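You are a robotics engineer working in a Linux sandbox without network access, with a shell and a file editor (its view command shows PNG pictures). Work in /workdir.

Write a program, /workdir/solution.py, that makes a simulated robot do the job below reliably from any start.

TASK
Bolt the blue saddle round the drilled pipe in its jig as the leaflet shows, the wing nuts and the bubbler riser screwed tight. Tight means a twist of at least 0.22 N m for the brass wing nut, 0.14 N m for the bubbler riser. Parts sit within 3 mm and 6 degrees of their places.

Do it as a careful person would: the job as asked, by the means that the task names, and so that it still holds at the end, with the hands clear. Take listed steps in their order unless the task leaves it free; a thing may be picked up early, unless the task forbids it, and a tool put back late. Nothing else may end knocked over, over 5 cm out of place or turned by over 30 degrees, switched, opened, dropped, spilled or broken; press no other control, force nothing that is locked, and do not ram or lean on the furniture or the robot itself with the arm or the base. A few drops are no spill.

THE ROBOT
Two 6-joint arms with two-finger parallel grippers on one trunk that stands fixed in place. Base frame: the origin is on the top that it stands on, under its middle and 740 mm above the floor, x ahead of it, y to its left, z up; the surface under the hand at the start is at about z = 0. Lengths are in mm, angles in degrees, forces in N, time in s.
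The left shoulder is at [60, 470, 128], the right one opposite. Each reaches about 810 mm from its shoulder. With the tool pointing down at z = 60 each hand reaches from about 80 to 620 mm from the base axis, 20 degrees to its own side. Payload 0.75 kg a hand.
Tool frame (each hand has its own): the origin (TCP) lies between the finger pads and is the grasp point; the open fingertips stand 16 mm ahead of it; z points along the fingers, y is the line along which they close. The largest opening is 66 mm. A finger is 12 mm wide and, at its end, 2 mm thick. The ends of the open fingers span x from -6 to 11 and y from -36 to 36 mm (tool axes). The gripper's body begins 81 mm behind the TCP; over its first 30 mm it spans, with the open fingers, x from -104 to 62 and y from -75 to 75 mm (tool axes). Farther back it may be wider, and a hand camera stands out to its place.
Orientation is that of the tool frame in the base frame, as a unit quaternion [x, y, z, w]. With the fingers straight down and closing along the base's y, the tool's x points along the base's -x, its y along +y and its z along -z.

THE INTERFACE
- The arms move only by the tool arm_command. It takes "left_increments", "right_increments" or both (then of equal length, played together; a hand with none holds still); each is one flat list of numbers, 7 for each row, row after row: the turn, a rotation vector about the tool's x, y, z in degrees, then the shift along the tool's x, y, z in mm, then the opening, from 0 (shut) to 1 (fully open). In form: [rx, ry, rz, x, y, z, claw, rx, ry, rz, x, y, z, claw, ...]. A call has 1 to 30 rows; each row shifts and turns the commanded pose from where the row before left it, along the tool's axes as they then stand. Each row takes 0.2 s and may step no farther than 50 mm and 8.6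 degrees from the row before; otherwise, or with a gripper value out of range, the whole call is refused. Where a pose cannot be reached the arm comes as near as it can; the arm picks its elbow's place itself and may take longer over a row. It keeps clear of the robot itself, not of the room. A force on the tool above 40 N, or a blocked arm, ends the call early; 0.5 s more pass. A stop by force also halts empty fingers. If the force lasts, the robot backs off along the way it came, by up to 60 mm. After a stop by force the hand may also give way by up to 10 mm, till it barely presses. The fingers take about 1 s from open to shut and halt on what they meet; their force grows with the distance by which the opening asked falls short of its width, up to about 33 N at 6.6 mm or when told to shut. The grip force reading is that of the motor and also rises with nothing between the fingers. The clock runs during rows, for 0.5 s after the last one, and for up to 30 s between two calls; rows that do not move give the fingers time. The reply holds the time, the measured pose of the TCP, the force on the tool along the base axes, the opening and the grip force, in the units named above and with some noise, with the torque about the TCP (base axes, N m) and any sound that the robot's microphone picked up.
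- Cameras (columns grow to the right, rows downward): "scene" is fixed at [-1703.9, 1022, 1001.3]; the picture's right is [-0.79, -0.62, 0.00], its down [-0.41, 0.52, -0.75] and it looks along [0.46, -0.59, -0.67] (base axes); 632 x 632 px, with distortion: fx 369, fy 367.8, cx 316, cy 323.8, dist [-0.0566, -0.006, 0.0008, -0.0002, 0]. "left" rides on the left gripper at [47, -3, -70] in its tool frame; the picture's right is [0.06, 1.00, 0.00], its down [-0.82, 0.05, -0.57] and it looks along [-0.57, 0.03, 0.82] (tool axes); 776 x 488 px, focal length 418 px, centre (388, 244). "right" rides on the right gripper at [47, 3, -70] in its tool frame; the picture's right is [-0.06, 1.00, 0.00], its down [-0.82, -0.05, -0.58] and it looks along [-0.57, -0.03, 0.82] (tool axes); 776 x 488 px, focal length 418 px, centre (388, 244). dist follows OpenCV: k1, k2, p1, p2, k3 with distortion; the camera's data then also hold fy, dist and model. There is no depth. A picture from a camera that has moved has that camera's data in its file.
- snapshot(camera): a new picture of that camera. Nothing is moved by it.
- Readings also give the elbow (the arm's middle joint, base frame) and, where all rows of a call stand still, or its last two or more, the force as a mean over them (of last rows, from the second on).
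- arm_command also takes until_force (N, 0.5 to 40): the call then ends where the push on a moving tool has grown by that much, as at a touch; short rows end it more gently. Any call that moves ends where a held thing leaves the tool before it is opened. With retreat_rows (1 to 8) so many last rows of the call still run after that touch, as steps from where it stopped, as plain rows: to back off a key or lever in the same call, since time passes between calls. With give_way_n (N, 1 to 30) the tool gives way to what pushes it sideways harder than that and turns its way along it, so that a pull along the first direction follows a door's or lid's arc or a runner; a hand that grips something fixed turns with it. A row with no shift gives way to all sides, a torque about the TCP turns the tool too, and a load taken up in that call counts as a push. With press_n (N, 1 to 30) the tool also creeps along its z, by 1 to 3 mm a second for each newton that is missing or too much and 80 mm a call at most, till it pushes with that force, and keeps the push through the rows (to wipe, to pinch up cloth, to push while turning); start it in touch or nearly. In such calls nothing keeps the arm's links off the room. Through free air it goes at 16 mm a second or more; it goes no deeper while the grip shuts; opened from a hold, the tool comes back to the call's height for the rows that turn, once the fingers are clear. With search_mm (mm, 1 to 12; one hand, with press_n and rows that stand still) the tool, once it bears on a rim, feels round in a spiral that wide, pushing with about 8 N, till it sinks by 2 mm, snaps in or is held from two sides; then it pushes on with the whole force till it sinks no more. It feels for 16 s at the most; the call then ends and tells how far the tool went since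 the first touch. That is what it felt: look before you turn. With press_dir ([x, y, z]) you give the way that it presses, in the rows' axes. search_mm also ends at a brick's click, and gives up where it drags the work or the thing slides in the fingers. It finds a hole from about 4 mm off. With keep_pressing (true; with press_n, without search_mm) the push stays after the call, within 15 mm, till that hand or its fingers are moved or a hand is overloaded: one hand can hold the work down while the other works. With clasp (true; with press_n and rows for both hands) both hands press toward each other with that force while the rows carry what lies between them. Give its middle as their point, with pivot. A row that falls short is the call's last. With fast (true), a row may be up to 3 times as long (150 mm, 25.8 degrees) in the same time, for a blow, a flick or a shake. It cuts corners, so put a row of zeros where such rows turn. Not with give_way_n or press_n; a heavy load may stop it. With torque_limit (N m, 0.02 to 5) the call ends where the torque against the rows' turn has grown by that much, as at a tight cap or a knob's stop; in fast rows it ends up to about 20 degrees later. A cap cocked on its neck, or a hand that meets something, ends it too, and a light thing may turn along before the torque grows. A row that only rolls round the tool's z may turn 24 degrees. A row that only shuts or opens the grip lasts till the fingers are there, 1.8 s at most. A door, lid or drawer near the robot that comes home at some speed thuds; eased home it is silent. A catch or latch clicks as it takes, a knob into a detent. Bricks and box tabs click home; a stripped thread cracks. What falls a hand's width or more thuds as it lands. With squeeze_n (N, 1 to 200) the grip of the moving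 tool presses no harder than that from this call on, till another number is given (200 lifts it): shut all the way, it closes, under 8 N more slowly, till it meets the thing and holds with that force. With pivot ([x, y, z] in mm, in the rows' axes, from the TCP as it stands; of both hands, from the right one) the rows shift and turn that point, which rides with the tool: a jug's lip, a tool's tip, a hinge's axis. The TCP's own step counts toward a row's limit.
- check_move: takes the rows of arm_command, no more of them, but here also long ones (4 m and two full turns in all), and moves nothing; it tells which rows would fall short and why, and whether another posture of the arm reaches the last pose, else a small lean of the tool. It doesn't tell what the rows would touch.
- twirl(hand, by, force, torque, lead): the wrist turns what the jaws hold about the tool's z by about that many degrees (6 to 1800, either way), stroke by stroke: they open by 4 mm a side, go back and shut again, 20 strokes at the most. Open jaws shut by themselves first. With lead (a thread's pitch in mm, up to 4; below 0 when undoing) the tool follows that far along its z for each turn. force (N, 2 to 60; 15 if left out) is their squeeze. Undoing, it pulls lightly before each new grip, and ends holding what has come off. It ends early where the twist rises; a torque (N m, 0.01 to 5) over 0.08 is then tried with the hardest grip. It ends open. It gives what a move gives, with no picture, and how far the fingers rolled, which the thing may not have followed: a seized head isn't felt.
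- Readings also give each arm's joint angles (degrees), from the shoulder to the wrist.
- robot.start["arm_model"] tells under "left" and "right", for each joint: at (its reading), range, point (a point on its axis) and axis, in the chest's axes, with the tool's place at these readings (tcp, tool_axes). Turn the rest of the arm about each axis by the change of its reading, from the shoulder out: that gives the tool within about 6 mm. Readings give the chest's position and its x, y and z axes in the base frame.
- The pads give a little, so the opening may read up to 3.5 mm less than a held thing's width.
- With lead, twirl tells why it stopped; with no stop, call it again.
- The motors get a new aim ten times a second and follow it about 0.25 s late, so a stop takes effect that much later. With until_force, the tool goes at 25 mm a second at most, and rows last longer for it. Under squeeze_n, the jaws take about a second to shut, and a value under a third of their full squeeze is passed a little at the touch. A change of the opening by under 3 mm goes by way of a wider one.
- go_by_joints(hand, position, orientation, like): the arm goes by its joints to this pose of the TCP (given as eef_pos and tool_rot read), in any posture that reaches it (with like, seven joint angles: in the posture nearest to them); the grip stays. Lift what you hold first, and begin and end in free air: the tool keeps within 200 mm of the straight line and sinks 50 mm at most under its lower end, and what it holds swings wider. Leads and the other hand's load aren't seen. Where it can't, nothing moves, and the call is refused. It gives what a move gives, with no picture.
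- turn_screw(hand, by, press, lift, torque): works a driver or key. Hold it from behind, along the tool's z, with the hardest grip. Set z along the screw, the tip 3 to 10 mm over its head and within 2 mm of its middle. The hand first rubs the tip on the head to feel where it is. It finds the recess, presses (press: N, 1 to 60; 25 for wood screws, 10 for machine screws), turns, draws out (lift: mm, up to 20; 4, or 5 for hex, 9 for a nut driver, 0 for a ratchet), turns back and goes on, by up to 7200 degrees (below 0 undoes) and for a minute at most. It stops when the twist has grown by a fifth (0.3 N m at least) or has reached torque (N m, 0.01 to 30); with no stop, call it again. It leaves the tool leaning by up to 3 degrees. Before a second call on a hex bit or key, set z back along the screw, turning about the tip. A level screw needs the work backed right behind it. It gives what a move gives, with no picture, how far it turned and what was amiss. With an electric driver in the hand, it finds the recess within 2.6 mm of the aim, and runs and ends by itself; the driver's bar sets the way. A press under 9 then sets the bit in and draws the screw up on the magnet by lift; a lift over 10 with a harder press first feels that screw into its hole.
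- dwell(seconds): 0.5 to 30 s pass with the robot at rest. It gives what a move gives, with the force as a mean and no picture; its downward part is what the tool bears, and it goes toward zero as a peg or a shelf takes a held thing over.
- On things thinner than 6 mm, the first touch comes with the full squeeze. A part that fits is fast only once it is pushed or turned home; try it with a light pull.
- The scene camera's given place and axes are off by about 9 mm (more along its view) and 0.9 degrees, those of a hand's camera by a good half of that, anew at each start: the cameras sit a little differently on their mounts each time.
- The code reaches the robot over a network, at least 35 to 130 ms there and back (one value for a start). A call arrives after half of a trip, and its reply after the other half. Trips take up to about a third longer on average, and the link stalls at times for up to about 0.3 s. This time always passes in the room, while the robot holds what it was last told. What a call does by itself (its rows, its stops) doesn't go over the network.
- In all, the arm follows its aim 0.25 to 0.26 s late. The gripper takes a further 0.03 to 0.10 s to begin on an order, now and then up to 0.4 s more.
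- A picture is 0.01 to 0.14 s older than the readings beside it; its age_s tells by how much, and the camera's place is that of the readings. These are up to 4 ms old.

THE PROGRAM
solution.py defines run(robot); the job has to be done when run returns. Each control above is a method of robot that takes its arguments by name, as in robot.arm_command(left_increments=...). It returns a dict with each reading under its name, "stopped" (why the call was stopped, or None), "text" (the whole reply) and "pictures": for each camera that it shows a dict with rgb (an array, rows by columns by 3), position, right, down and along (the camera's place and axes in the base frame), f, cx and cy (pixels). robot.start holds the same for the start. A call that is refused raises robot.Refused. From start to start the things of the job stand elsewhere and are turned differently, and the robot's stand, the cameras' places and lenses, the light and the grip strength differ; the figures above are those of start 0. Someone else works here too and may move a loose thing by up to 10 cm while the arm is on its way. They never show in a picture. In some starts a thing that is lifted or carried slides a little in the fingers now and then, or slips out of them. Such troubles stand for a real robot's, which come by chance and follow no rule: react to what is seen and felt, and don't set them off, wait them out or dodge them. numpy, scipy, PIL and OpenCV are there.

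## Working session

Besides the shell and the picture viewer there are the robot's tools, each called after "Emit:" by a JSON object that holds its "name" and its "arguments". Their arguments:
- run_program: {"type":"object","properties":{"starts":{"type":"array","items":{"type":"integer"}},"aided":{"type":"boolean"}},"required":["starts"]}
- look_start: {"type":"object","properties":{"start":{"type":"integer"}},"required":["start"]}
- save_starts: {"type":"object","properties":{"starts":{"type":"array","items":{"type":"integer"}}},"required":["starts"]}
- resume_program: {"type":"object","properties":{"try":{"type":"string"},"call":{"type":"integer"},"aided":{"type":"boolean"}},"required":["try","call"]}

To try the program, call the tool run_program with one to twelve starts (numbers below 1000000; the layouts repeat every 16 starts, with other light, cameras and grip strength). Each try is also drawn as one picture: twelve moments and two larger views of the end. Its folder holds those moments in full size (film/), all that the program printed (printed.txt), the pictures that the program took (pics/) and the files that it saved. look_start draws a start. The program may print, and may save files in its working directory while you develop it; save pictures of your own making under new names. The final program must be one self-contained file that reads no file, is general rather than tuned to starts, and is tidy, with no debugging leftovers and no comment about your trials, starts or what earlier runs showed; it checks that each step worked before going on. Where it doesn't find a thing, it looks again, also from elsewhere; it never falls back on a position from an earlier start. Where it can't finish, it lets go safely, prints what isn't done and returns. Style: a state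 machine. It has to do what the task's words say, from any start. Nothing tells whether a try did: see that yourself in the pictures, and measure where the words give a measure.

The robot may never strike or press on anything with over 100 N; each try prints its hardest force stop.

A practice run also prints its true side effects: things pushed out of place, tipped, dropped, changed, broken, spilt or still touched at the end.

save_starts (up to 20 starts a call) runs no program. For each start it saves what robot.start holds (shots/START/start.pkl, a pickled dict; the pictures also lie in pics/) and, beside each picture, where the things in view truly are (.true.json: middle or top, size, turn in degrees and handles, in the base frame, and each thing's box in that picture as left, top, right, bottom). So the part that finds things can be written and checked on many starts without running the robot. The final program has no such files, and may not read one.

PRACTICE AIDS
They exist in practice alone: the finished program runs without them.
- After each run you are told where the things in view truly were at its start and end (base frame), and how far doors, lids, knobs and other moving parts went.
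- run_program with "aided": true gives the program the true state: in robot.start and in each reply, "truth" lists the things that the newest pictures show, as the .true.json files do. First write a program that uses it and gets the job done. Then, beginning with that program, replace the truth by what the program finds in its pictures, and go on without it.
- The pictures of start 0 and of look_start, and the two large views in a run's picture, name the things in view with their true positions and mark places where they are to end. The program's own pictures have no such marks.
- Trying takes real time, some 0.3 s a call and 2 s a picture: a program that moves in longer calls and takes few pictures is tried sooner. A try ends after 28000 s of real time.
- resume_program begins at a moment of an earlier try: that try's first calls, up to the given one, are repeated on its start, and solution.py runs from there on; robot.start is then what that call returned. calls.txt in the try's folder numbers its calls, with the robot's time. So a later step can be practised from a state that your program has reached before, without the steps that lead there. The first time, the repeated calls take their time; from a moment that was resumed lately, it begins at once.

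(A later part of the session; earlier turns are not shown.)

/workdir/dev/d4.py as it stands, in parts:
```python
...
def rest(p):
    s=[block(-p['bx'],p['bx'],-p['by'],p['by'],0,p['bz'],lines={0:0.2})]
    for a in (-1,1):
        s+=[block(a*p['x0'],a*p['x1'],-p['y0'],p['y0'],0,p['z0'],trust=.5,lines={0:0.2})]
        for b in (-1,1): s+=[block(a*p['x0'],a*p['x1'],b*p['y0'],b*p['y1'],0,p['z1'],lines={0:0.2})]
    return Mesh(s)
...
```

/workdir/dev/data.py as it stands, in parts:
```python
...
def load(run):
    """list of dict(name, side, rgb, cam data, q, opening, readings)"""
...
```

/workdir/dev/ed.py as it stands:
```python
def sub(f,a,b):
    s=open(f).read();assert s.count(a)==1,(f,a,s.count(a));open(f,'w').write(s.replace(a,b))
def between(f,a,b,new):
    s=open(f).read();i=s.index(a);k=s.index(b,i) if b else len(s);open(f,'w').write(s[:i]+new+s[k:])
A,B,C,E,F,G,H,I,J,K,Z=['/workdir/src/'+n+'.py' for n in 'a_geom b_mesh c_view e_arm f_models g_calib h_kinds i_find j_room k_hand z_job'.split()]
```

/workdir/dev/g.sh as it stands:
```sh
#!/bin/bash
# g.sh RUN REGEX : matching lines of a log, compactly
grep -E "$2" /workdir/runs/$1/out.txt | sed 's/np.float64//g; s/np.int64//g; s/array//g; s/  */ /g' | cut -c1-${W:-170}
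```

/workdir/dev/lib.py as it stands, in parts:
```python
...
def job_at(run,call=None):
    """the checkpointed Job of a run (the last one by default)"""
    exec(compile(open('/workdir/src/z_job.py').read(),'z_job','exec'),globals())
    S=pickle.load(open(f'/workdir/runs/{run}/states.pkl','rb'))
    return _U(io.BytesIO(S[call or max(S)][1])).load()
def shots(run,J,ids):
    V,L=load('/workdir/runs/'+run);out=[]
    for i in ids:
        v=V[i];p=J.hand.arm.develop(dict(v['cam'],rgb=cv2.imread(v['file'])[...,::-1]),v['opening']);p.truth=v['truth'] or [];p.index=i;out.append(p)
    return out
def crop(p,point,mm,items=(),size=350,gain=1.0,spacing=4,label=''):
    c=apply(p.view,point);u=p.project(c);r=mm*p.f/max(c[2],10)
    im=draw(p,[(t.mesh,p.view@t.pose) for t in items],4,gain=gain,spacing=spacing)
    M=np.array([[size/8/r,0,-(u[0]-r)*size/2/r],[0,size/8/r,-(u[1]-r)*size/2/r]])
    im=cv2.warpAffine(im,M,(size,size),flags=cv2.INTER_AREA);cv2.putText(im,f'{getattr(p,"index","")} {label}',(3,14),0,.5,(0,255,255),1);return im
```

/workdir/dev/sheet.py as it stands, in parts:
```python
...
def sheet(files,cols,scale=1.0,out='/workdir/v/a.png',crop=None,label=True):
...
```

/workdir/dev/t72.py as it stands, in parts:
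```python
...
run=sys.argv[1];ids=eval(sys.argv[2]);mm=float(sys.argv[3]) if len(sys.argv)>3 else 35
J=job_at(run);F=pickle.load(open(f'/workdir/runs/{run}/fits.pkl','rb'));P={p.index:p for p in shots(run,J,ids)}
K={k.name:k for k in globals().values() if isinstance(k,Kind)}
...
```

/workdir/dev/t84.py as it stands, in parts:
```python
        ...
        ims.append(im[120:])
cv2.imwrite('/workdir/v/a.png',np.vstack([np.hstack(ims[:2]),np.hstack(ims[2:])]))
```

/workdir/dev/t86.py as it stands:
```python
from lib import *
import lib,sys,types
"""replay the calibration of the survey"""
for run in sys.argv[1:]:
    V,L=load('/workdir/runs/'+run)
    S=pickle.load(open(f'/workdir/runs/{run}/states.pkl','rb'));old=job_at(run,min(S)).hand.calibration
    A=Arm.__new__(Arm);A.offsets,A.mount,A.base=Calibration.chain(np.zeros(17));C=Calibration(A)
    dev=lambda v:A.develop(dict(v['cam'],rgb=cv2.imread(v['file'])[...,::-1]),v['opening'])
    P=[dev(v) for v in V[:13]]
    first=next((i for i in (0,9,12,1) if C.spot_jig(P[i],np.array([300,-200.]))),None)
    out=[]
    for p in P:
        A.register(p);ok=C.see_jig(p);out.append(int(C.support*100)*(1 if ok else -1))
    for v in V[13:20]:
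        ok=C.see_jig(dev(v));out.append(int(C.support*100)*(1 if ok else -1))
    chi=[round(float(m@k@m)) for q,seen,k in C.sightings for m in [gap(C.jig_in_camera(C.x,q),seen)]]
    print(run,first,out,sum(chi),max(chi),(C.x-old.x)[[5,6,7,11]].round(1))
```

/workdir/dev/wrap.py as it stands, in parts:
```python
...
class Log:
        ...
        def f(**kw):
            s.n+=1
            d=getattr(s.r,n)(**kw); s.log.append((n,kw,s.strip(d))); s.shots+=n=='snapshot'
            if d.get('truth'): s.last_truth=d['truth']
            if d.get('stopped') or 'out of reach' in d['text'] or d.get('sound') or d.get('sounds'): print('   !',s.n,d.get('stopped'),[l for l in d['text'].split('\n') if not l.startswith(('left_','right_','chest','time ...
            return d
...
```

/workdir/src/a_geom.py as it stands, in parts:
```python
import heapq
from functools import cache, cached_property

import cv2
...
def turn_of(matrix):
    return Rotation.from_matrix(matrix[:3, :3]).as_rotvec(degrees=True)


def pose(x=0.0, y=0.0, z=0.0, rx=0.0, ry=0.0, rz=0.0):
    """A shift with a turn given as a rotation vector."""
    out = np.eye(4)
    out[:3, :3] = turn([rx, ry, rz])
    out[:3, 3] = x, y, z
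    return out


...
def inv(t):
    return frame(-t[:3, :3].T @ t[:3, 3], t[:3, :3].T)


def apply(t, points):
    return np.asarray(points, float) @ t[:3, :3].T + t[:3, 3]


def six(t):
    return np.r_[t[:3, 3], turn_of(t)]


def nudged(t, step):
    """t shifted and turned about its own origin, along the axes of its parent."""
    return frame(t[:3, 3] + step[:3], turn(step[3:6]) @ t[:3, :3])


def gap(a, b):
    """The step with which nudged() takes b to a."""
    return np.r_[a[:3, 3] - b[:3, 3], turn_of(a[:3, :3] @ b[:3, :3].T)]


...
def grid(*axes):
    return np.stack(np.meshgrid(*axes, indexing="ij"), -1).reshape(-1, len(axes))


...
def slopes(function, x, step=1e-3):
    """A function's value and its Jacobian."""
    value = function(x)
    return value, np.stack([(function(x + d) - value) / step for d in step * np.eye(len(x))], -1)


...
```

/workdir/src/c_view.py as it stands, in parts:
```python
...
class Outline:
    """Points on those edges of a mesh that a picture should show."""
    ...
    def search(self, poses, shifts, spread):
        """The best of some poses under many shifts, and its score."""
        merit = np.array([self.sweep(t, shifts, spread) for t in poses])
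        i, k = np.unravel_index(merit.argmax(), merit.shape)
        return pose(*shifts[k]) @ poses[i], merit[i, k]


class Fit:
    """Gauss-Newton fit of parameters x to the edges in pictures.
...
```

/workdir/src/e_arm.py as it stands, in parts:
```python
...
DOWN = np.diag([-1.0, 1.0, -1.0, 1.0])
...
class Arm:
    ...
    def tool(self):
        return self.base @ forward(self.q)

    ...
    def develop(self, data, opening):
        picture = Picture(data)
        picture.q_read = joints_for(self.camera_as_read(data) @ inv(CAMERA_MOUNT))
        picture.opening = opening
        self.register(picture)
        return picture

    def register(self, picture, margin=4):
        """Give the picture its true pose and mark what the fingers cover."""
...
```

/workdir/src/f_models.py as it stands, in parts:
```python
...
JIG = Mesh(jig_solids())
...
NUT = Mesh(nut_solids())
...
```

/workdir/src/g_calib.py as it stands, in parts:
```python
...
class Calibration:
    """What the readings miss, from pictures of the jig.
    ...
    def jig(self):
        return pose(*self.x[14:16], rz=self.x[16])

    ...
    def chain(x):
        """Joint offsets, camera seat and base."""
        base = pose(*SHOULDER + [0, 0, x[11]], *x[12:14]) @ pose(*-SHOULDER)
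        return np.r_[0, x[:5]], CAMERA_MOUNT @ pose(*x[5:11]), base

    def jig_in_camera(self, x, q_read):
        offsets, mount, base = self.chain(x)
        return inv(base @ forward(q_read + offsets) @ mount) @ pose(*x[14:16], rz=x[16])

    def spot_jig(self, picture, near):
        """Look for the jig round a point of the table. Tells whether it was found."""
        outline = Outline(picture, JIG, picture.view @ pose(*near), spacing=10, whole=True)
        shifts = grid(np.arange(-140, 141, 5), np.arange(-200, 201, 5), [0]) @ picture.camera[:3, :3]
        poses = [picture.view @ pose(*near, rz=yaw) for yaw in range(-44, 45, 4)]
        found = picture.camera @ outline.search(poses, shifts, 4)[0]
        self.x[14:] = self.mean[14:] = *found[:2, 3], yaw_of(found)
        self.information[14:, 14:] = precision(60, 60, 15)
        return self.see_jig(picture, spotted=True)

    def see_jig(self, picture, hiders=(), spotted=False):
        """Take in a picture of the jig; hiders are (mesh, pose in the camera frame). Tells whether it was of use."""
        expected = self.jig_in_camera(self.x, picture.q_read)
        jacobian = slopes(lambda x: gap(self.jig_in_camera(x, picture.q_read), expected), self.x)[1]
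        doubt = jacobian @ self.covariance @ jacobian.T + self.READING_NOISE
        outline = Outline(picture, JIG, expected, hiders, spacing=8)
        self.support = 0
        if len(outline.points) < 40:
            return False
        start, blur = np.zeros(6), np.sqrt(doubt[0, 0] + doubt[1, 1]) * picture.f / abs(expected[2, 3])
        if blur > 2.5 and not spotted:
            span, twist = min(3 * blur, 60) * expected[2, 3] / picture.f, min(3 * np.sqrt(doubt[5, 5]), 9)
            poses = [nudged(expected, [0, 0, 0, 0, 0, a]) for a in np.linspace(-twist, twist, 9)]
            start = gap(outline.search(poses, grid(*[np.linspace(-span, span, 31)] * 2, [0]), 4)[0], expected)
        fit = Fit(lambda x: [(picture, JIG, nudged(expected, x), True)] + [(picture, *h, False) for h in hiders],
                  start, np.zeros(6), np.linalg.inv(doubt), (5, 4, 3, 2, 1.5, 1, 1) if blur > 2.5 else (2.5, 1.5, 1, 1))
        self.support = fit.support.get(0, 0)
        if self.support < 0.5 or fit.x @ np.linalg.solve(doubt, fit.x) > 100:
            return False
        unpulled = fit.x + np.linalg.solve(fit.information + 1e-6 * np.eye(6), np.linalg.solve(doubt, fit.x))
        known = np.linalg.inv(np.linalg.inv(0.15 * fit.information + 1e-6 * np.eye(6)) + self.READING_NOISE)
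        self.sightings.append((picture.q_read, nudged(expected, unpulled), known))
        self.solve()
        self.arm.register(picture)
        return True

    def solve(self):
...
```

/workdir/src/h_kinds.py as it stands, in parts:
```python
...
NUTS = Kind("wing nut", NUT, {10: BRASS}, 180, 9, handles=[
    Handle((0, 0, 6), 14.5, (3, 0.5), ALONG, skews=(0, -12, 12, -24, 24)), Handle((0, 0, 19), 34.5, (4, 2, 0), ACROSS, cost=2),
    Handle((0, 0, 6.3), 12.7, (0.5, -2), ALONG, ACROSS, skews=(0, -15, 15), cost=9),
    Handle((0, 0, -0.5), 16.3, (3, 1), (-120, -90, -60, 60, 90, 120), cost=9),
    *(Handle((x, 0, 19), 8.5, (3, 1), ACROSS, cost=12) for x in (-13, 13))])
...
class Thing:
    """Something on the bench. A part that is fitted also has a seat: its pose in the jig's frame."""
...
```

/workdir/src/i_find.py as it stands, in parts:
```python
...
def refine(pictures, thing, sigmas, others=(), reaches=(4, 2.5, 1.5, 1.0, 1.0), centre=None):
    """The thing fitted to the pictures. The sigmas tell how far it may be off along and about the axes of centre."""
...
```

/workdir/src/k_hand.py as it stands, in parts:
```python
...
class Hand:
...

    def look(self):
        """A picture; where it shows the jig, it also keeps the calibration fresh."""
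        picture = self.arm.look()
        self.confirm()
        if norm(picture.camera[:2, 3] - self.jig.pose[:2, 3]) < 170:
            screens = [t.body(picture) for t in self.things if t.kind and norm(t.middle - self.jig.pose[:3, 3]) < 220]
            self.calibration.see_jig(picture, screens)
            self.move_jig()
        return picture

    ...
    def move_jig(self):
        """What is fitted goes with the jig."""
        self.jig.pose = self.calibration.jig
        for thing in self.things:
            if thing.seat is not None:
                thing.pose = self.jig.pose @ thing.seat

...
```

```bash
cd /workdir/dev; cat > e2.py <<'EOF'
from ed import *
between(G,'        return self.see_jig(picture, spotted=True)','        unpulled =','''        return self.see_jig(picture)

    def see_jig(self, picture, hiders=(), leeway=1):
        """Take in a picture of the jig; hiders are (mesh, pose in the camera frame). Tells whether it was of use.
        Where much of the jig should show and doesn't, it is sought with more leeway."""
        expected = self.jig_in_camera(self.x, picture.q_read)
        jacobian = slopes(lambda x: gap(self.jig_in_camera(x, picture.q_read), expected), self.x)[1]
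        doubt = leeway ** 2 * (jacobian @ self.covariance @ jacobian.T + self.READING_NOISE)
        outline = Outline(picture, JIG, expected, hiders, spacing=8)
        self.support = 0  #dbg
        if len(outline.points) < 40:
            return False
        start, blur = np.zeros(6), np.sqrt(doubt[0, 0] + doubt[1, 1]) * picture.f / abs(expected[2, 3])
        if blur > 2.5:
            span, twist = min(3 * blur, 45) * expected[2, 3] / picture.f, min(3 * np.sqrt(doubt[5, 5]), 6)
            poses = [nudged(expected, [0, 0, 0, 0, 0, a]) for a in np.linspace(-twist, twist, 9)]
            start = gap(outline.search(poses, grid(*[np.linspace(-span, span, 31)] * 2, [0]), 4)[0], expected)
        fit = Fit(lambda x: [(picture, JIG, nudged(expected, x), True)] + [(picture, *h, False) for h in hiders],
                  start, np.zeros(6), np.linalg.inv(doubt), (5, 4, 3, 2, 1.5, 1, 1) if blur > 2.5 else (2.5, 1.5, 1, 1))
        self.support = fit.support.get(0, 0)  #dbg
        if fit.support.get(0, 0) < 0.48 + 0.02 * leeway or fit.x @ np.linalg.solve(doubt, fit.x) > 100:
            return leeway == 1 and len(outline.points) > 150 and self.see_jig(picture, hiders, 6)
''')
sub(E,'''    def look(self):
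        data =''','''    def look(self):
        """A picture is a little older than its readings, so the arm is given time to come to rest."""
        time.sleep(0.2)
        data =''')
sub(A,'import heapq\n','import heapq\nimport time\n')
EOF
python3 e2.py;  time python3 t86.py $(cd ../runs; for r in 02[2-6]*; do [ -f $r/states.pkl -a -d $r/pics ] && echo $r; done)
```

```text
022_start8 0 [85, 81, 83, 0, 87, 91, 82, 82, 82, 84, 0, 0, 94, 90, 91, 74, 90, 80, 89, 80] 49 9 [-0.   0.   0.   0.1]
023_start21 0 [88, 70, 79, 0, 90, 91, 87, 83, 84, 86, 0, 0, 91, 85, 86, 82, 85, 78, 87, 72] 27 4 [-0.   0.1 -0.1  0. ]
024_start25 0 [81, 76, 88, 0, 91, 87, 84, 77, 74, 75, 0, 0, 89, 85, 86, 74, 89, 79, 89, 72] 230 46 [-0.2  0.1 -0.1  0.2]
024_start37 0 [82, 83, 90, 0, 92, 87, 86, 82, 77, 83, 0, 0, 89, 80, 85, 79, 89, 80, 90, 77] 24 4 [ 0.   0.2 -0.2 -0.2]
025_start26 0 [85, 79, 88, 0, 92, 89, 78, 82, 77, 86, 0, 75, 82, 88, 88, 75, 88, 76, 86, 76] 50 6 [-0.   0.3 -0.2 -0.2]
025_start28 0 [85, 92, 88, 0, 0, 90, 84, 81, 78, 85, 0, 0, 86, 86, 90, 83, 85, 79, 86, 79] 29 6 [ 0.  -0.2  0.4  0.6]
025_start30 0 [79, 80, 85, 0, 90, 91, 80, 78, 75, 82, 0, 0, 94, 90, 92, 73, 90, 81, 91, 81] 37 8 [-0.1  0.4 -0.3 -0.1]
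025_start31 0 [87, 86, 90, 0, 89, 90, 80, 88, 83, 84, 0, 0, 93, 82, 86, 83, 86, 77, 88, 73] 32 4 [ 0.   0.2 -0.3 -0.2]
026_start16 0 [86, 83, 89, 0, 93, 93, 87, 88, 84, 87, 0, 0, 92, 83, 87, 85, 89, 82, 89, 80] 29 3 [-0.   0.3 -1.3 -1. ]
026_start18 0 [82, 84, 92, 0, 92, 87, 85, 79, 80, 85, 0, 0, 91, 80, 88, 84, 88, 81, 90, 76] 31 6 [-0.   0.3 -0.4 -0.3]
026_start20 0 [89, 79, 93, 0, 92, 89, 88, 86, 85, 88, 0, 0, 92, 82, 88, 87, 92, 79, 93, 82] 25 3 [ 0.1  0.1 -0.1 -0. ]
026_start41 0 [81, 81, 89, 0, 86, 86, 81, 74, 68, 78, 0, 0, 89, 80, 85, 76, 85, 73, 89, 73] 21 3 [ 3.   3.2 -9.2 -6. ]
026_start42 0 [88, 90, 91, 0, 91, 91, 83, 85, 84, 89, 0, 83, 85, 85, 90, 80, 85, 79, 88, 73] 30 4 [ 0.2  0.  -0.   0. ]
026_start53 0 [85, 78, 88, 0, 88, 89, 85, 80, 78, 81, 0, 0, 89, 77, 87, 78, 90, 79, 88, 78] 85 9 [-0.1  0.1  0.   0.3]
real	1m16.377s
user	1m47.564s
sys	0m4.869s
```

```bash
cd /workdir/dev; W=190 ./g.sh 026_start16 . | awk '/choose wing nut/{f=1} f' | head -75; tail -20 ../runs/026_start16/printed.txt | cut -c1-300
```

```text
== choose wing nut @ call 467 shot 89
>> fetch wing nut 585.6
 grip wing nut 1.2 (([0., 0., 6.]), ([ 2.5, 0. , 13. ]), ((0), (0), (0), (0)))
 pick 16 True 0.79 0.82 [-0.54 -0.58 0.21 -0.2 -0.05 0.19]
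 pick 2 True 0.81 0.81 [ 0. -0.15 0.21 0.08 -0.29 -0.12]
 settled [-0.54 -0.46 -0.51 -0.17 0.05 -0.22]
 shut 13.3 31.5 [-0.55 -1.55 -0.23 -0.28 0.02 -0.11]
 load 0.77 13.3 [ 1.15 -0.02 0.07 0.47 1.36 0.55]
>> fit wing nut 599.5
 load 0.63 13.3 [ 0.61 -0.02 3.03 -0.14 4.56 -0.07]
 seated bolt 0.86 0.86 [ 0.2 -0.09 -0.01 -0.34 -0.12 -0.93] [ 40.03 -0.25 34.64 -0.39 0.11 -59.09] []
 load 0.82 13.3 [-0.47 -0. -0.02 0.18 -3.84 -0.09]
 gate 10 (0, 0) [ 0. -0.] jig 0.7923093550863779 [ 0.03 -0.24 11.23 -0.35 -0.22 -0.05]
 at [ 0.44 0.06 9.73 -0.35 -0.22 -0.06] [-1.8, -1.6, 6.3]
 at [ 1.21 0.81 9.03 -0.55 0.08 -0.05] [-1.7, -2.4, 10.4]
 regrip 0.1 [ 0.44 1.16 8.69 0.24 0.39 -151.29] []
 drive True 3.5 159.9 [-0.04, -0.02, 0.06] [3.9, 3.6, 0.1] [ 2.14 -1.81 2.72] 0.1 []
>> check wing nut 640.5
 seated wing nut 0.07 0.22 [-0.03 1.41 -1.61 -0.96 -1.32 -5.42] [ 40.17 1.3 61.59 0.7 -1.84 -120.01] []
 seated wing nut 0.13 0.25 [ -0.62 -1.59 -2.64 -1.8 3.68 119.76] [39.54 -1.69 60.56 -3.36 0.43 5.2 ] []
TROUBLE the wing nut is not in its place
>> recover wing nut 650.3
>> choose wing nut 657.4
== choose wing nut @ call 515 shot 97
>> review wing nut 657.4
>> check washer 657.4
 seated washer 0.47 0.86 [-0.56 0.58 3.16 -0.53 2.3 0.03] [ -40.62 0.73 55.74 -3.56 0.94 -134.54] []
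 seated bolt 0.68 0.68 [-0.1 -0.08 0. -0.17 -0.11 0.11] [ 39.93 -0.33 34.64 -0.49 -0.08 -58.98] []
 seated bolt 0.43 0.66 [-0.01 0.03 0.01 -0.39 0.09 0.07] [-39.87 0.28 34.8 0.27 -0.08 -61.67] []
 seated saddle outlet 0.74 0.74 [-0.94 1.22 -0.02 -0.11 5.3 -0.44] [-0.79 1.01 48.99 3.24 3.29 89.9 ] []
>> choose washer 657.4
== choose wing nut @ call 516 shot 98
>> fetch wing nut 657.4
>> find wing nut 657.4
 hint wing nut [413.21 122.96 16.31 62.11 85.35 61.62] 98 0.5 0.41
 found wing nut []
TROUBLE no wing nut is to be seen
>> recover wing nut 730.3
>> choose wing nut 735.7
== choose wing nut @ call 564 shot 117
>> fetch wing nut 735.7
 grip wing nut 2.3 (([0., 0., 6.]), ([ 2.5, 0. , 13. ]), ((180), (-12), (0), (0)))
 pick 16 True 0.89 0.92 [-0.57 -0.63 0.5 0.08 0.69 -0.21]
 pick 2 True 0.87 0.86 [-0.43 0.24 0.76 0.05 0.07 -0.07]
 settled [ 0.46 -0.28 -0.15 0.1 0.16 -0.29]
 shut 13.5 30.9 [-0.04 0.05 -0.34 0.19 0.37 -0.4 ]
 load 0.67 13.5 [ 2.27 0.14 0.15 -0.32 3.21 0.41]
>> fit wing nut 752.4
 load 0.8 13.5 [-0.44 -0.09 0.13 0.41 -3.56 0.07]
 seated bolt 0.85 0.85 [ 0.04 0.46 -0.03 -0.26 0.36 0.28] [ 39.97 0.13 34.61 -0.91 0.13 -58.69] []
 load 0.73 13.5 [-0.13 0.07 0.08 -0.24 -0.34 0.22]
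 gate 10 (0, 0) [0. 0.] jig 0.6628607750810299 [ 0.12 0.12 11.89 -0.26 -0.12 0.53]
 at [ 0.34 0.33 8.58 -0.52 0.06 0.54] [-3.1, -2.7, 5.7]
 at [ 0.78 0.78 8.49 -0.39 -0.03 0.53] [-1.9, -0.8, 8.9]
 regrip 13.3 [ -0.29 -0.68 7.06 0.04 -0.07 -160.36] []
 drive True 3.5 160.1 [-0.07, 0.0, 0.05] [3.0, 0.3, 2.9] [ 1.55 -1.65 5.75] 13.3 []
>> check wing nut 792.6
 seated wing nut 0.4 0.67 [-0.43 0.38 -0.09 0.63 1.07 6.67] [ 39.84 0.9 63.11 -0.64 1.3 -108.16] []
 seated wing nut 0.67 0.81 [-0.35 0.05 -0.99 1.21 -0.47 8.88] [ 39.91 0.57 62.21 1.22 0.87 -105.95] []
 seated bolt 0.0 0.0 [-0. 0. -0. -0. -0. -0.] [-39.86 0.25 34.8 0.67 0.04 -61.74] []
 seated saddle outlet 0.73 0.73 [ 0.18 0.45 0.31 0.08 -0.94 -0. ] [-0.61 1.46 49.31 2.56 2.5 89.92] []
>> choose wing nut 802.3
== choose wing nut @ call 610 shot 125
>> fetch wing nut 802.3
>> find wing nut 802.3
 hint wing nut [425.19 127.52 0.45 -0.05 0.04 155.91] 0 0.47 0.39
 found wing nut []
 hint wing nut [ 258.15 -607.95 22.46 -87.61 91.11 71.05] 112 0.39 0.42
 found wing nut []
 hint wing nut [ 257.96 -546.54 21.82 -170.06 0.23 -1.2 ] 170 0.31 0.2
 found wing nut []
TROUBLE no wing nut is to be seen
>> recover wing nut 884.6
>> choose wing nut 889.0
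== choose wing nut @ call 667 shot 147
>> give_up wing nut 1342.0
Not done: wing nut, wing nut, bubbler riser - no wing nut is to be seen
 cpu 252
```

```bash
cd /workdir/dev; cat ../runs/026_start16/printed.txt | cut -c1-400 | head; grep -n "" ../runs/026_start16/calls.txt | sed -n 485,505p | cut -c1-150; cat t72.py; cat > t87.py <<'EOF'
from lib import *
run=sys.argv[1];V,L=load('/workdir/runs/'+run)
ims=[]
for i in eval(sys.argv[2]):
    im=cv2.imread(V[i]['file']);cv2.putText(im,str(i),(5,20),0,.7,(0,255,255),2);ims.append(im)
while len(ims)%2: ims.append(ims[0]*0)
cv2.imwrite('/workdir/v/a.png',np.vstack([np.hstack(ims[k:k+2]) for k in range(0,len(ims),2)]))
EOF
python3 t87.py 026_start16 '[92,93,94,95,96,97]'
```

```text
>> give_up wing nut 1342.0
Not done: wing nut, wing nut, bubbler riser - no wing nut is to be seen
 cpu 252
485:485 609.8 s arm_command
486:486 610.8 s arm_command
487:487 611.8 s arm_command
488:488 612.8 s arm_command
489:489 613.8 s arm_command
490:490 614.8 s arm_command
491:491 615.8 s arm_command
492:492 616.8 s arm_command
493:493 617.8 s arm_command
494:494 618.8 s arm_command
495:495 619.8 s arm_command
496:496 620.8 s arm_command
497:497 622.2 s arm_command
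498:498 623.4 s arm_command
499:499 624.4 s arm_command
500:500 625.4 s arm_command
501:501 626.5 s arm_command
502:502 633.2 s arm_command
503:503 636.4 s arm_command
504:504 637.8 s arm_command
505:505 639.1 s arm_command
from lib import *
import lib,sys
run=sys.argv[1];ids=eval(sys.argv[2]);mm=float(sys.argv[3]) if len(sys.argv)>3 else 35
J=job_at(run);F=pickle.load(open(f'/workdir/runs/{run}/fits.pkl','rb'));P={p.index:p for p in shots(run,J,ids)}
K={k.name:k for k in globals().values() if isinstance(k,Kind)}
ims=[]
for i in ids:
    fs=[(n,t,m) for n,vs,m,_ in F for j,t,_ in vs if j==i and (len(sys.argv)<5 or sys.argv[4] in n)]
    if not fs: ims.append(cv2.resize(P[i].rgb[...,::-1],(400,400)));continue
    n,t,m=max(fs,key=lambda f:f[2]);T=Thing(K[n].mesh,P[i].camera@t,K[n])
    ims.append(crop(P[i],T.middle,mm,[T],400,label=f'{n} {m:.2f}',spacing=2))
sheet(ims,3,1)
```

View /workdir/v/a.png

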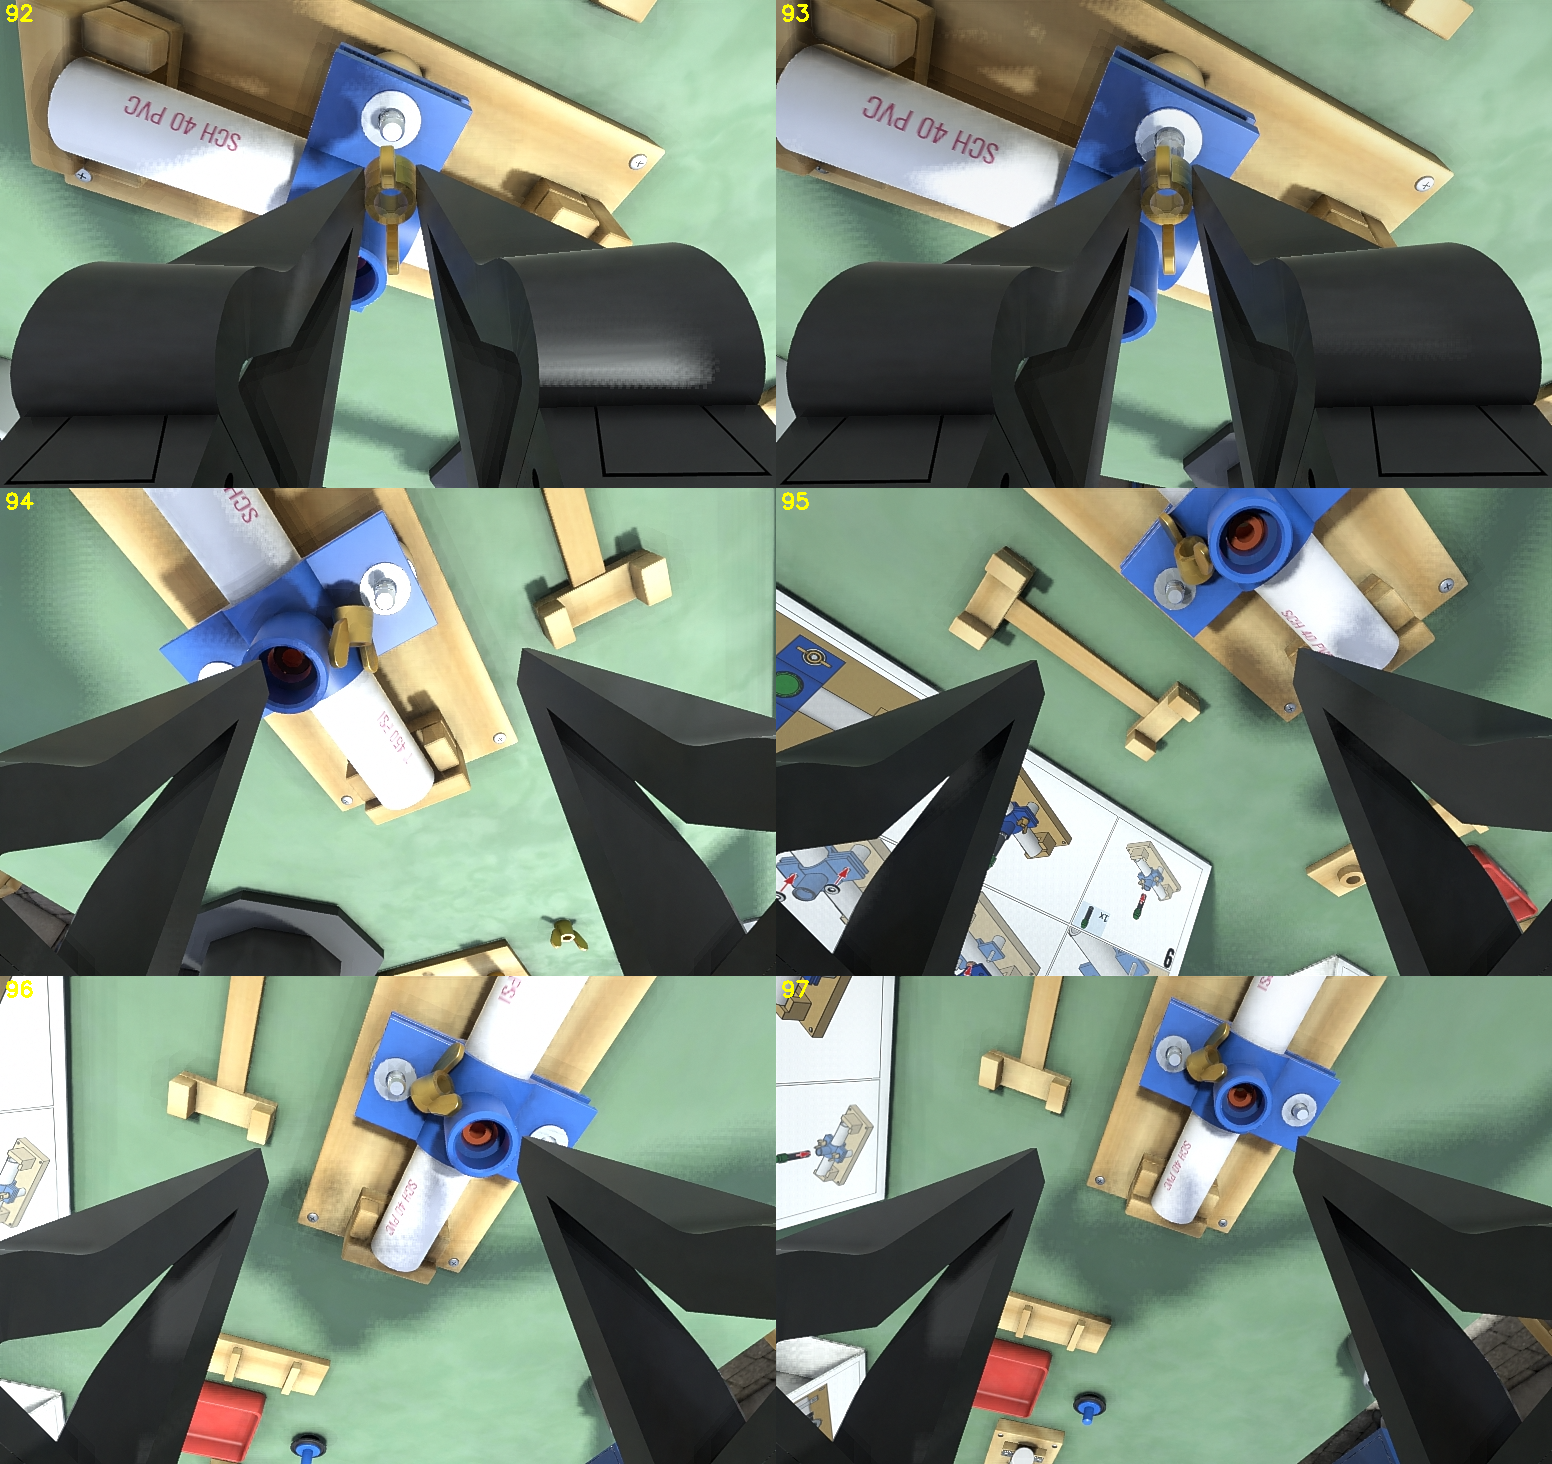

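```bash
cd /workdir/runs; for r in 02[2-6]*; do [ -f $r/out.txt ] && W=150 ../dev/g.sh $r . | awk -v r=$r '/^>> /{f=0} /^>> fit (wing nut|bubbler)/{f=1; print r, $0; next} f&&/load|gate|  *at |regrip|drive/{print}' | sed 's/jig 0\.[0-9]*//' | cut -c1-110; done | grep -v "^ load" | head -150
```

```text
022_start8 >> fit wing nut 391.8
 gate 10 (0, 0) [0. 0.]  [ 0.33 0.06 11.92 0.31 0.26 -0.5 ]
 at [-0.45 -0.28 8.02 -0.15 0.72 -0.68] [-2.2, -2.1, 2.4]
 regrip 13.1 [ -0.08 0.91 9.17 0.39 0.32 -149.13] [([339.0, -189.0, 75.0], -149.0, 1, [64.0, 87.0])]
 drive True 3.5 160.1 [-0.04, 0.05, 0.07] [1.2, 0.6, 2.9] [ 0.42 -0.59 6.9 ] 13.1 [([341.0, -191.0, 74.0], -11
022_start8 >> fit wing nut 466.6
 gate 10 (0, 0) [0. 0.]  [-0.93 -1.42 11.65 -4.29 3.25 -0.62]
 at [-1.15 -0.68 10.36 -4.72 3.62 -0.75] [-0.4, -1.8, 7.5]
 at [-0.43 0.17 10.29 -5.14 3.88 -0.66] [-1.8, -3.2, 9.7]
 regrip 13.2 [ -0.17 0.76 4.62 -0.09 0.19 -153.37] [([260.0, -189.0, 75.0], 27.0, 1, [64.0, 87.0]), ([340.0, -
 drive True 3.5 159.9 [-0.04, 0.06, 0.09] [2.8, 2.6, -0.9] [ 0.05 -0.17 3.63] 13.2 [([260.0, -190.0, 74.0], 74
022_start8 >> fit bubbler riser 742.9
 gate 13.5 (0, 0) [-0. -0.]  [-0.09 0.31 16.04 -0.23 0.21 0.34]
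 at [-0.22 0.64 8.1 -0.86 0.89 0.33] [0.4, -0.1, 2.8]
 regrip 25.8 [ 0.52 -0.19 7.69 0.18 -0.04 -152.92] [([301.0, -190.0, 132.0], -150.0, 1, [88.0, 176.0])]
 drive True 6.5 159.8 [-0.1, 0.14, 0.06] [2.6, 1.3, 0.7] [ 0.02 -1.05 5.82] 25.8 [([301.0, -191.0, 131.0], -10
025_start26 >> fit wing nut 453.2
 gate 10 (0, 0) [0. 0.]  [ 0.52 -0.06 12.16 -0.01 -0.34 0.22]
 at [ 1.21 -0.11 7.67 -0.41 -0.04 -0.15] [-0.4, -0.9, 2.4]
 regrip 13.1 [ 0.8 -0.62 6.38 0.27 -0.39 -168.96] []
 drive True 3.5 159.8 [-0.04, 0.08, 0.06] [2.2, 1.6, 1.4] [ 0.05 -0.16 4.97] 13.1 []
025_start26 >> fit wing nut 499.4
 gate 10 (0, 0) [0. 0.]  [ 0.62 0.34 12.57 -0.03 0.2 0.08]
 at [ 0.61 0.17 7.76 -0.56 0.89 0.08] [-0.9, -0.8, 2.7]
 regrip 13.4 [ 0.6 -0.85 7.44 0.06 -0.03 -158.05] []
 drive True 3.5 159.8 [-0.1, 0.06, 0.1] [0.9, -0.7, 3.8] [0.41 0.34 5.11] 13.4 []
025_start28 >> fit wing nut 448.7
 gate 10 (0, 0) [ 0. -0.]  [ 0.51 0.13 12.44 0.05 -0.06 -0.32]
 at [ 0.15 0.29 8. -0.23 0.37 -0.32] [-1.1, -1.2, 2.6]
 regrip 13.4 [ -0.34 0.24 7.1 -0.39 -0.35 -165.02] []
 drive True 3.5 160.3 [-0.04, 0.0, 0.1] [-0.2, -0.4, 3.6] [ 0.22 -0.36 4.79] 13.4 []
025_start28 >> fit wing nut 502.1
 gate 10 (0, 0) [-0. 0.]  [ 0.4 0.4 12.51 0.15 0.12 -0.18]
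 at [-0.18 0.08 7.18 -0.81 0.89 -0.26] [-1.1, -1.3, 3.8]
 regrip 13.4 [ 0.65 -0.36 7.97 0.19 -0.01 -143.99] []
 drive True 3.5 160.0 [-0.09, 0.09, 0.08] [1.2, 0.7, 5.2] [0.74 0.63 5.38] 13.4 []
025_start28 >> fit bubbler riser 793.2
 gate 10.8 (0, 0) [-0. 0.]  [ 0.48 0.14 12.82 -0.16 0.25 -0.71]
 at [ 0.13 -0.05 5.86 -1.04 0.97 -0.67] [-1.3, -2.5, -1.1]
 regrip 25.7 [ -0.08 -0.86 4.55 -0.38 -0.24 -152.77] []
 drive True 2.5 159.9 [-0.14, 0.07, 0.09] [2.9, 0.4, 3.7] [ 0.86 -0.7 2.48] 25.7 []
025_start30 >> fit wing nut 489.5
 gate 10 (0, 0) [-0. -0.]  [ 0.5 0.1 11.82 -0.25 -0.21 0.3 ]
 at [ 0.04 0.14 6.97 -0.47 0.33 0.19] [-1.7, -2.2, 2.9]
 regrip 13.5 [ 0.63 -0.92 9.12 0.35 0.11 -146.4 ] []
 drive True 3.5 159.8 [-0.04, -0.06, 0.09] [2.0, 2.0, 1.8] [ 1.1 -0.37 6.7 ] 13.5 []
025_start30 >> fit wing nut 532.5
 gate 10 (0, 0) [0. 0.]  [ 0.35 0.11 11.71 -0.08 0.29 0.47]
 at [ 0.72 0.31 7.95 -0.34 0.32 0.45] [-0.3, -1.0, 1.8]
 regrip 13.4 [ 0.03 -0.42 6.57 0.03 -0.14 -146.3 ] []
 drive True 3.5 160.2 [-0.05, 0.0, 0.07] [2.2, 1.6, 3.1] [-0. -0.53 5.03] 13.4 []
025_start30 >> fit bubbler riser 819.5
 gate 10.8 (0, 0) [0. 0.]  [ 0.32 0.12 12.66 -0.05 -0.01 0.11]
 at [ 0.95 0.58 8.18 -0.37 0.25 0.12] [-1.0, -1.1, 0.5]
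 regrip 25.8 [ -0.18 0.31 5.05 -0.08 0.05 -151.22] []
 drive True 2.5 159.9 [-0.14, 0.09, 0.06] [3.0, 2.2, 4.0] [ 1.88 -1.07 2.71] 25.8 []
025_start31 >> fit wing nut 411.5
 gate 10 (0, 0) [-0. -0.]  [-0.03 0.23 11.44 -0.08 0.39 0.42]
 at [-0.24 -0.31 7.23 -0.41 0.71 0.14] [-2.3, -2.5, 4.2]
 regrip 13.1 [ -0.77 0.27 6.54 -0.71 -0.36 -177.02] []
 drive True 3.5 159.7 [-0.16, 0.09, 0.07] [1.0, 1.7, 2.6] [ 0.38 -1.33 4.57] 13.2 []
025_start31 >> fit wing nut 456.9
 gate 10 (0, 0) [0. 0.]  [-0.02 0.49 11.61 0.17 0.13 0.05]
 at [-0.04 -0.51 7.47 -0.49 0.47 -0.02] [-0.3, -0.7, 2.4]
 regrip 13.3 [ -0.46 0.47 6.29 -0.32 0.27 -133.87] []
 drive True 3.5 160.5 [-0.05, -0.01, 0.11] [0.9, 0.0, 0.4] [ 0.03 -0.69 4.6 ] 13.3 []
025_start31 >> fit bubbler riser 756.5
 gate 10.8 (0, 0) [-0. -0.]  [ 0.05 -0.25 12.45 -0.11 -0.21 0.31]
 at [ 0.49 -0.05 7.36 -0.68 0.11 0.18] [1.0, 0.8, 0.7]
 regrip 26.0 [ -0.5 0. 5.49 -0.01 0.34 -151.41] []
 drive True 2.5 160.2 [-0.1, -0.1, 0.06] [1.6, 2.5, 3.6] [ 1.48 -0.02 4.21] 26.0 []
026_start16 >> fit wing nut 599.5
 gate 10 (0, 0) [ 0. -0.]  [ 0.03 -0.24 11.23 -0.35 -0.22 -0.05]
 at [ 0.44 0.06 9.73 -0.35 -0.22 -0.06] [-1.8, -1.6, 6.3]
 at [ 1.21 0.81 9.03 -0.55 0.08 -0.05] [-1.7, -2.4, 10.4]
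 regrip 0.1 [ 0.44 1.16 8.69 0.24 0.39 -151.29] []
 drive True 3.5 159.9 [-0.04, -0.02, 0.06] [3.9, 3.6, 0.1] [ 2.14 -1.81 2.72] 0.1 []
026_start16 >> fit wing nut 752.4
 gate 10 (0, 0) [0. 0.]  [ 0.12 0.12 11.89 -0.26 -0.12 0.53]
 at [ 0.34 0.33 8.58 -0.52 0.06 0.54] [-3.1, -2.7, 5.7]
 at [ 0.78 0.78 8.49 -0.39 -0.03 0.53] [-1.9, -0.8, 8.9]
 regrip 13.3 [ -0.29 -0.68 7.06 0.04 -0.07 -160.36] []
 drive True 3.5 160.1 [-0.07, 0.0, 0.05] [3.0, 0.3, 2.9] [ 1.55 -1.65 5.75] 13.3 []
026_start20 >> fit wing nut 450.1
 gate 10 (0, 0) [-0. 0.]  [ 0.18 0.18 12.16 -0.14 -0.06 -0.36]
 at [-0.14 0.39 7.53 -0.5 0.28 -0.27] [-1.4, -1.3, 2.7]
 regrip 13.5 [ -0.27 -0.07 5.89 -0.35 -0.27 -178.31] []
 drive True 3.5 160.0 [0.04, 0.1, 0.07] [1.4, 0.7, -0.9] [-0.03 -0.31 5. ] 13.5 []
026_start42 >> fit wing nut 516.6
 gate 10 (0, 0) [0. 0.]  [ 0.05 0.22 12.32 -0.23 -0.16 -0.15]
 at [ 0. 0.45 7.86 -0.43 0.39 -0.15] [1.1, 0.3, 1.7]
 regrip 13.0 [ 0.31 -0.84 8.24 -0.08 -0.24 -168.42] []
 drive True 3.5 159.8 [-0.01, 0.06, 0.06] [1.1, -0.1, 4.6] [ 0.91 -0.08 6.12] 13.0 []
026_start42 >> fit wing nut 561.8
 gate 10 (0, 0) [-0. -0.]  [ 0.38 0.37 11.22 -0.52 0.18 -0.1 ]
 at [ 0.99 1.34 7.9 -0.63 0.61 -0.13] [-1.1, -1.4, 5.6]
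 regrip 13.3 [ 1.91 -0.49 7.81 0.47 0.12 -158.71] []
 drive True 3.5 159.9 [0.0, 0.07, 0.11] [-0.8, 0.3, 3.3] [ 0.1 -1.02 5.71] 13.3 []
026_start42 >> fit bubbler riser 844.5
 gate 10.8 (0, 0) [ 0. -0.]  [-0.04 -0.12 12.43 0.02 -0.28 0.41]
 at [ 0.29 -0.62 6.85 -0.7 0.41 0.4 ] [0.7, -1.3, 0.4]
 regrip 25.9 [ 0.19 0.04 6.07 0.01 -0.03 -162.95] []
 drive True 2.5 160.4 [-0.08, 0.04, 0.08] [3.3, -0.3, 3.1] [ 0.86 -0.85 4.27] 25.5 []
```

```bash
cd /workdir/dev; cat >> lib.py <<'EOF'
def recal(run,J):
    """replace the job's calibration by a replay of the survey's with the present code"""
    V,L=load('/workdir/runs/'+run);A=J.hand.arm
    A.offsets,A.mount,A.base=Calibration.chain(np.zeros(17));C=J.hand.calibration=Calibration(A)
    dev=lambda v:A.develop(dict(v['cam'],rgb=cv2.imread(v['file'])[...,::-1]),v['opening'])
    P=[dev(v) for v in V[:13]]
    next((i for i in (0,9,12,1) if C.spot_jig(P[i],np.array([300,-200.]))),None)
    for p in P: A.register(p);C.see_jig(p)
    for v in V[13:20]: C.see_jig(dev(v))
    J.hand.move_jig()
EOF
cat > t88.py <<'EOF'
from lib import *
run='026_start16';F=pickle.load(open(f'/workdir/runs/{run}/fits.pkl','rb'));ims=[]
J=job_at(run,467);old=J.hand.arm.mount.copy();recal(run,J)
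for ids in ((91,92,93),(119,120,121)):
  for p in shots(run,J,ids):
    n,t,m=max([(n,t,m) for n,vs,m,_ in F for j,t,_ in vs if j==p.index and 'nut' in n],key=lambda f:f[2])
    T=Thing(NUT,p.camera@t,NUTS);c=p.tool@pose(2.5,0,13)
    a=refine([p],T,(2,2,2,3,5,5),(),(4,2.5,1.5,1,1,1),c)
    h=inv(p.tool)@a.pose;h=pose(y=-apply(h,[0,0,6])[1])@h
    b=refine([p],Thing(NUT,p.tool@h,NUTS),(2,.2,2,1,5,3),(),(4,2.5,1.5,1,1,1),c)
    print(p.index,round(m,2),six(inv(DOWN)@old@t)[:3],turn_of(old@t@DOWN),'| new',round(b.merit,2),(inv(p.tool)@b.pose)[:3,3],turn_of(inv(p.tool)@b.pose@DOWN),'jig old',(inv(J.hand.jig.pose)@T.pose)[:3,3],'new',(inv(J.hand.jig.pose)@b.pose)[:3,3])
    ims.append(crop(p,b.middle,24,[b],450,spacing=2,gain=1.5))
sheet(ims,3,1)
EOF
python3 t88.py
```

```text
91 0.77 [ -2.33   0.   -18.85] [0.25 1.2  0.45] | new 0.77 [ 2.77  0.01 18.21] [0.24 1.43 0.37] jig old [-131.09  -75.96   29.76] new [-131.25  -76.05   29.94]
92 0.63 [ -2.94  -0.03 -21.87] [0.13 5.76 0.37] | new 0.75 [ 6.19  0.03 17.68] [0.64 7.99 0.62] jig old [35.94 -1.37 88.78] new [38.72 -0.01 92.43]
93 0.82 [ -2.45  -0.04 -21.86] [0.3  1.93 0.3 ] | new 0.8 [ 3.05 -0.05 20.91] [0.49 2.02 0.31] jig old [35.48 -1.26 71.07] new [35.81 -1.04 71.53]
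119 0.67 [ -5.72   0.13 -18.73] [ 23.19   0.75 178.49] | new 0.79 [ 5.28  0.15 18.71] [ 16.9    0.76 179.14] jig old [  29.25 -362.2    31.35] new [  29.85 -362.67   31.05]
120 0.8 [ -5.28   0.05 -18.86] [ -17.62   -0.13 -179.03] | new 0.77 [ 5.21  0.02 18.88] [ -17.14   -0.1  -178.98] jig old [34.71  0.4  95.21] new [34.28  0.3  94.83]
121 0.73 [ -5.15   0.12 -18.95] [ -17.08   -0.53 -178.89] | new 0.73 [ 5.19  0.14 18.79] [ -16.83   -0.69 -178.88] jig old [37.77 -0.12 67.17] new [37.51 -0.23 66.91]
```

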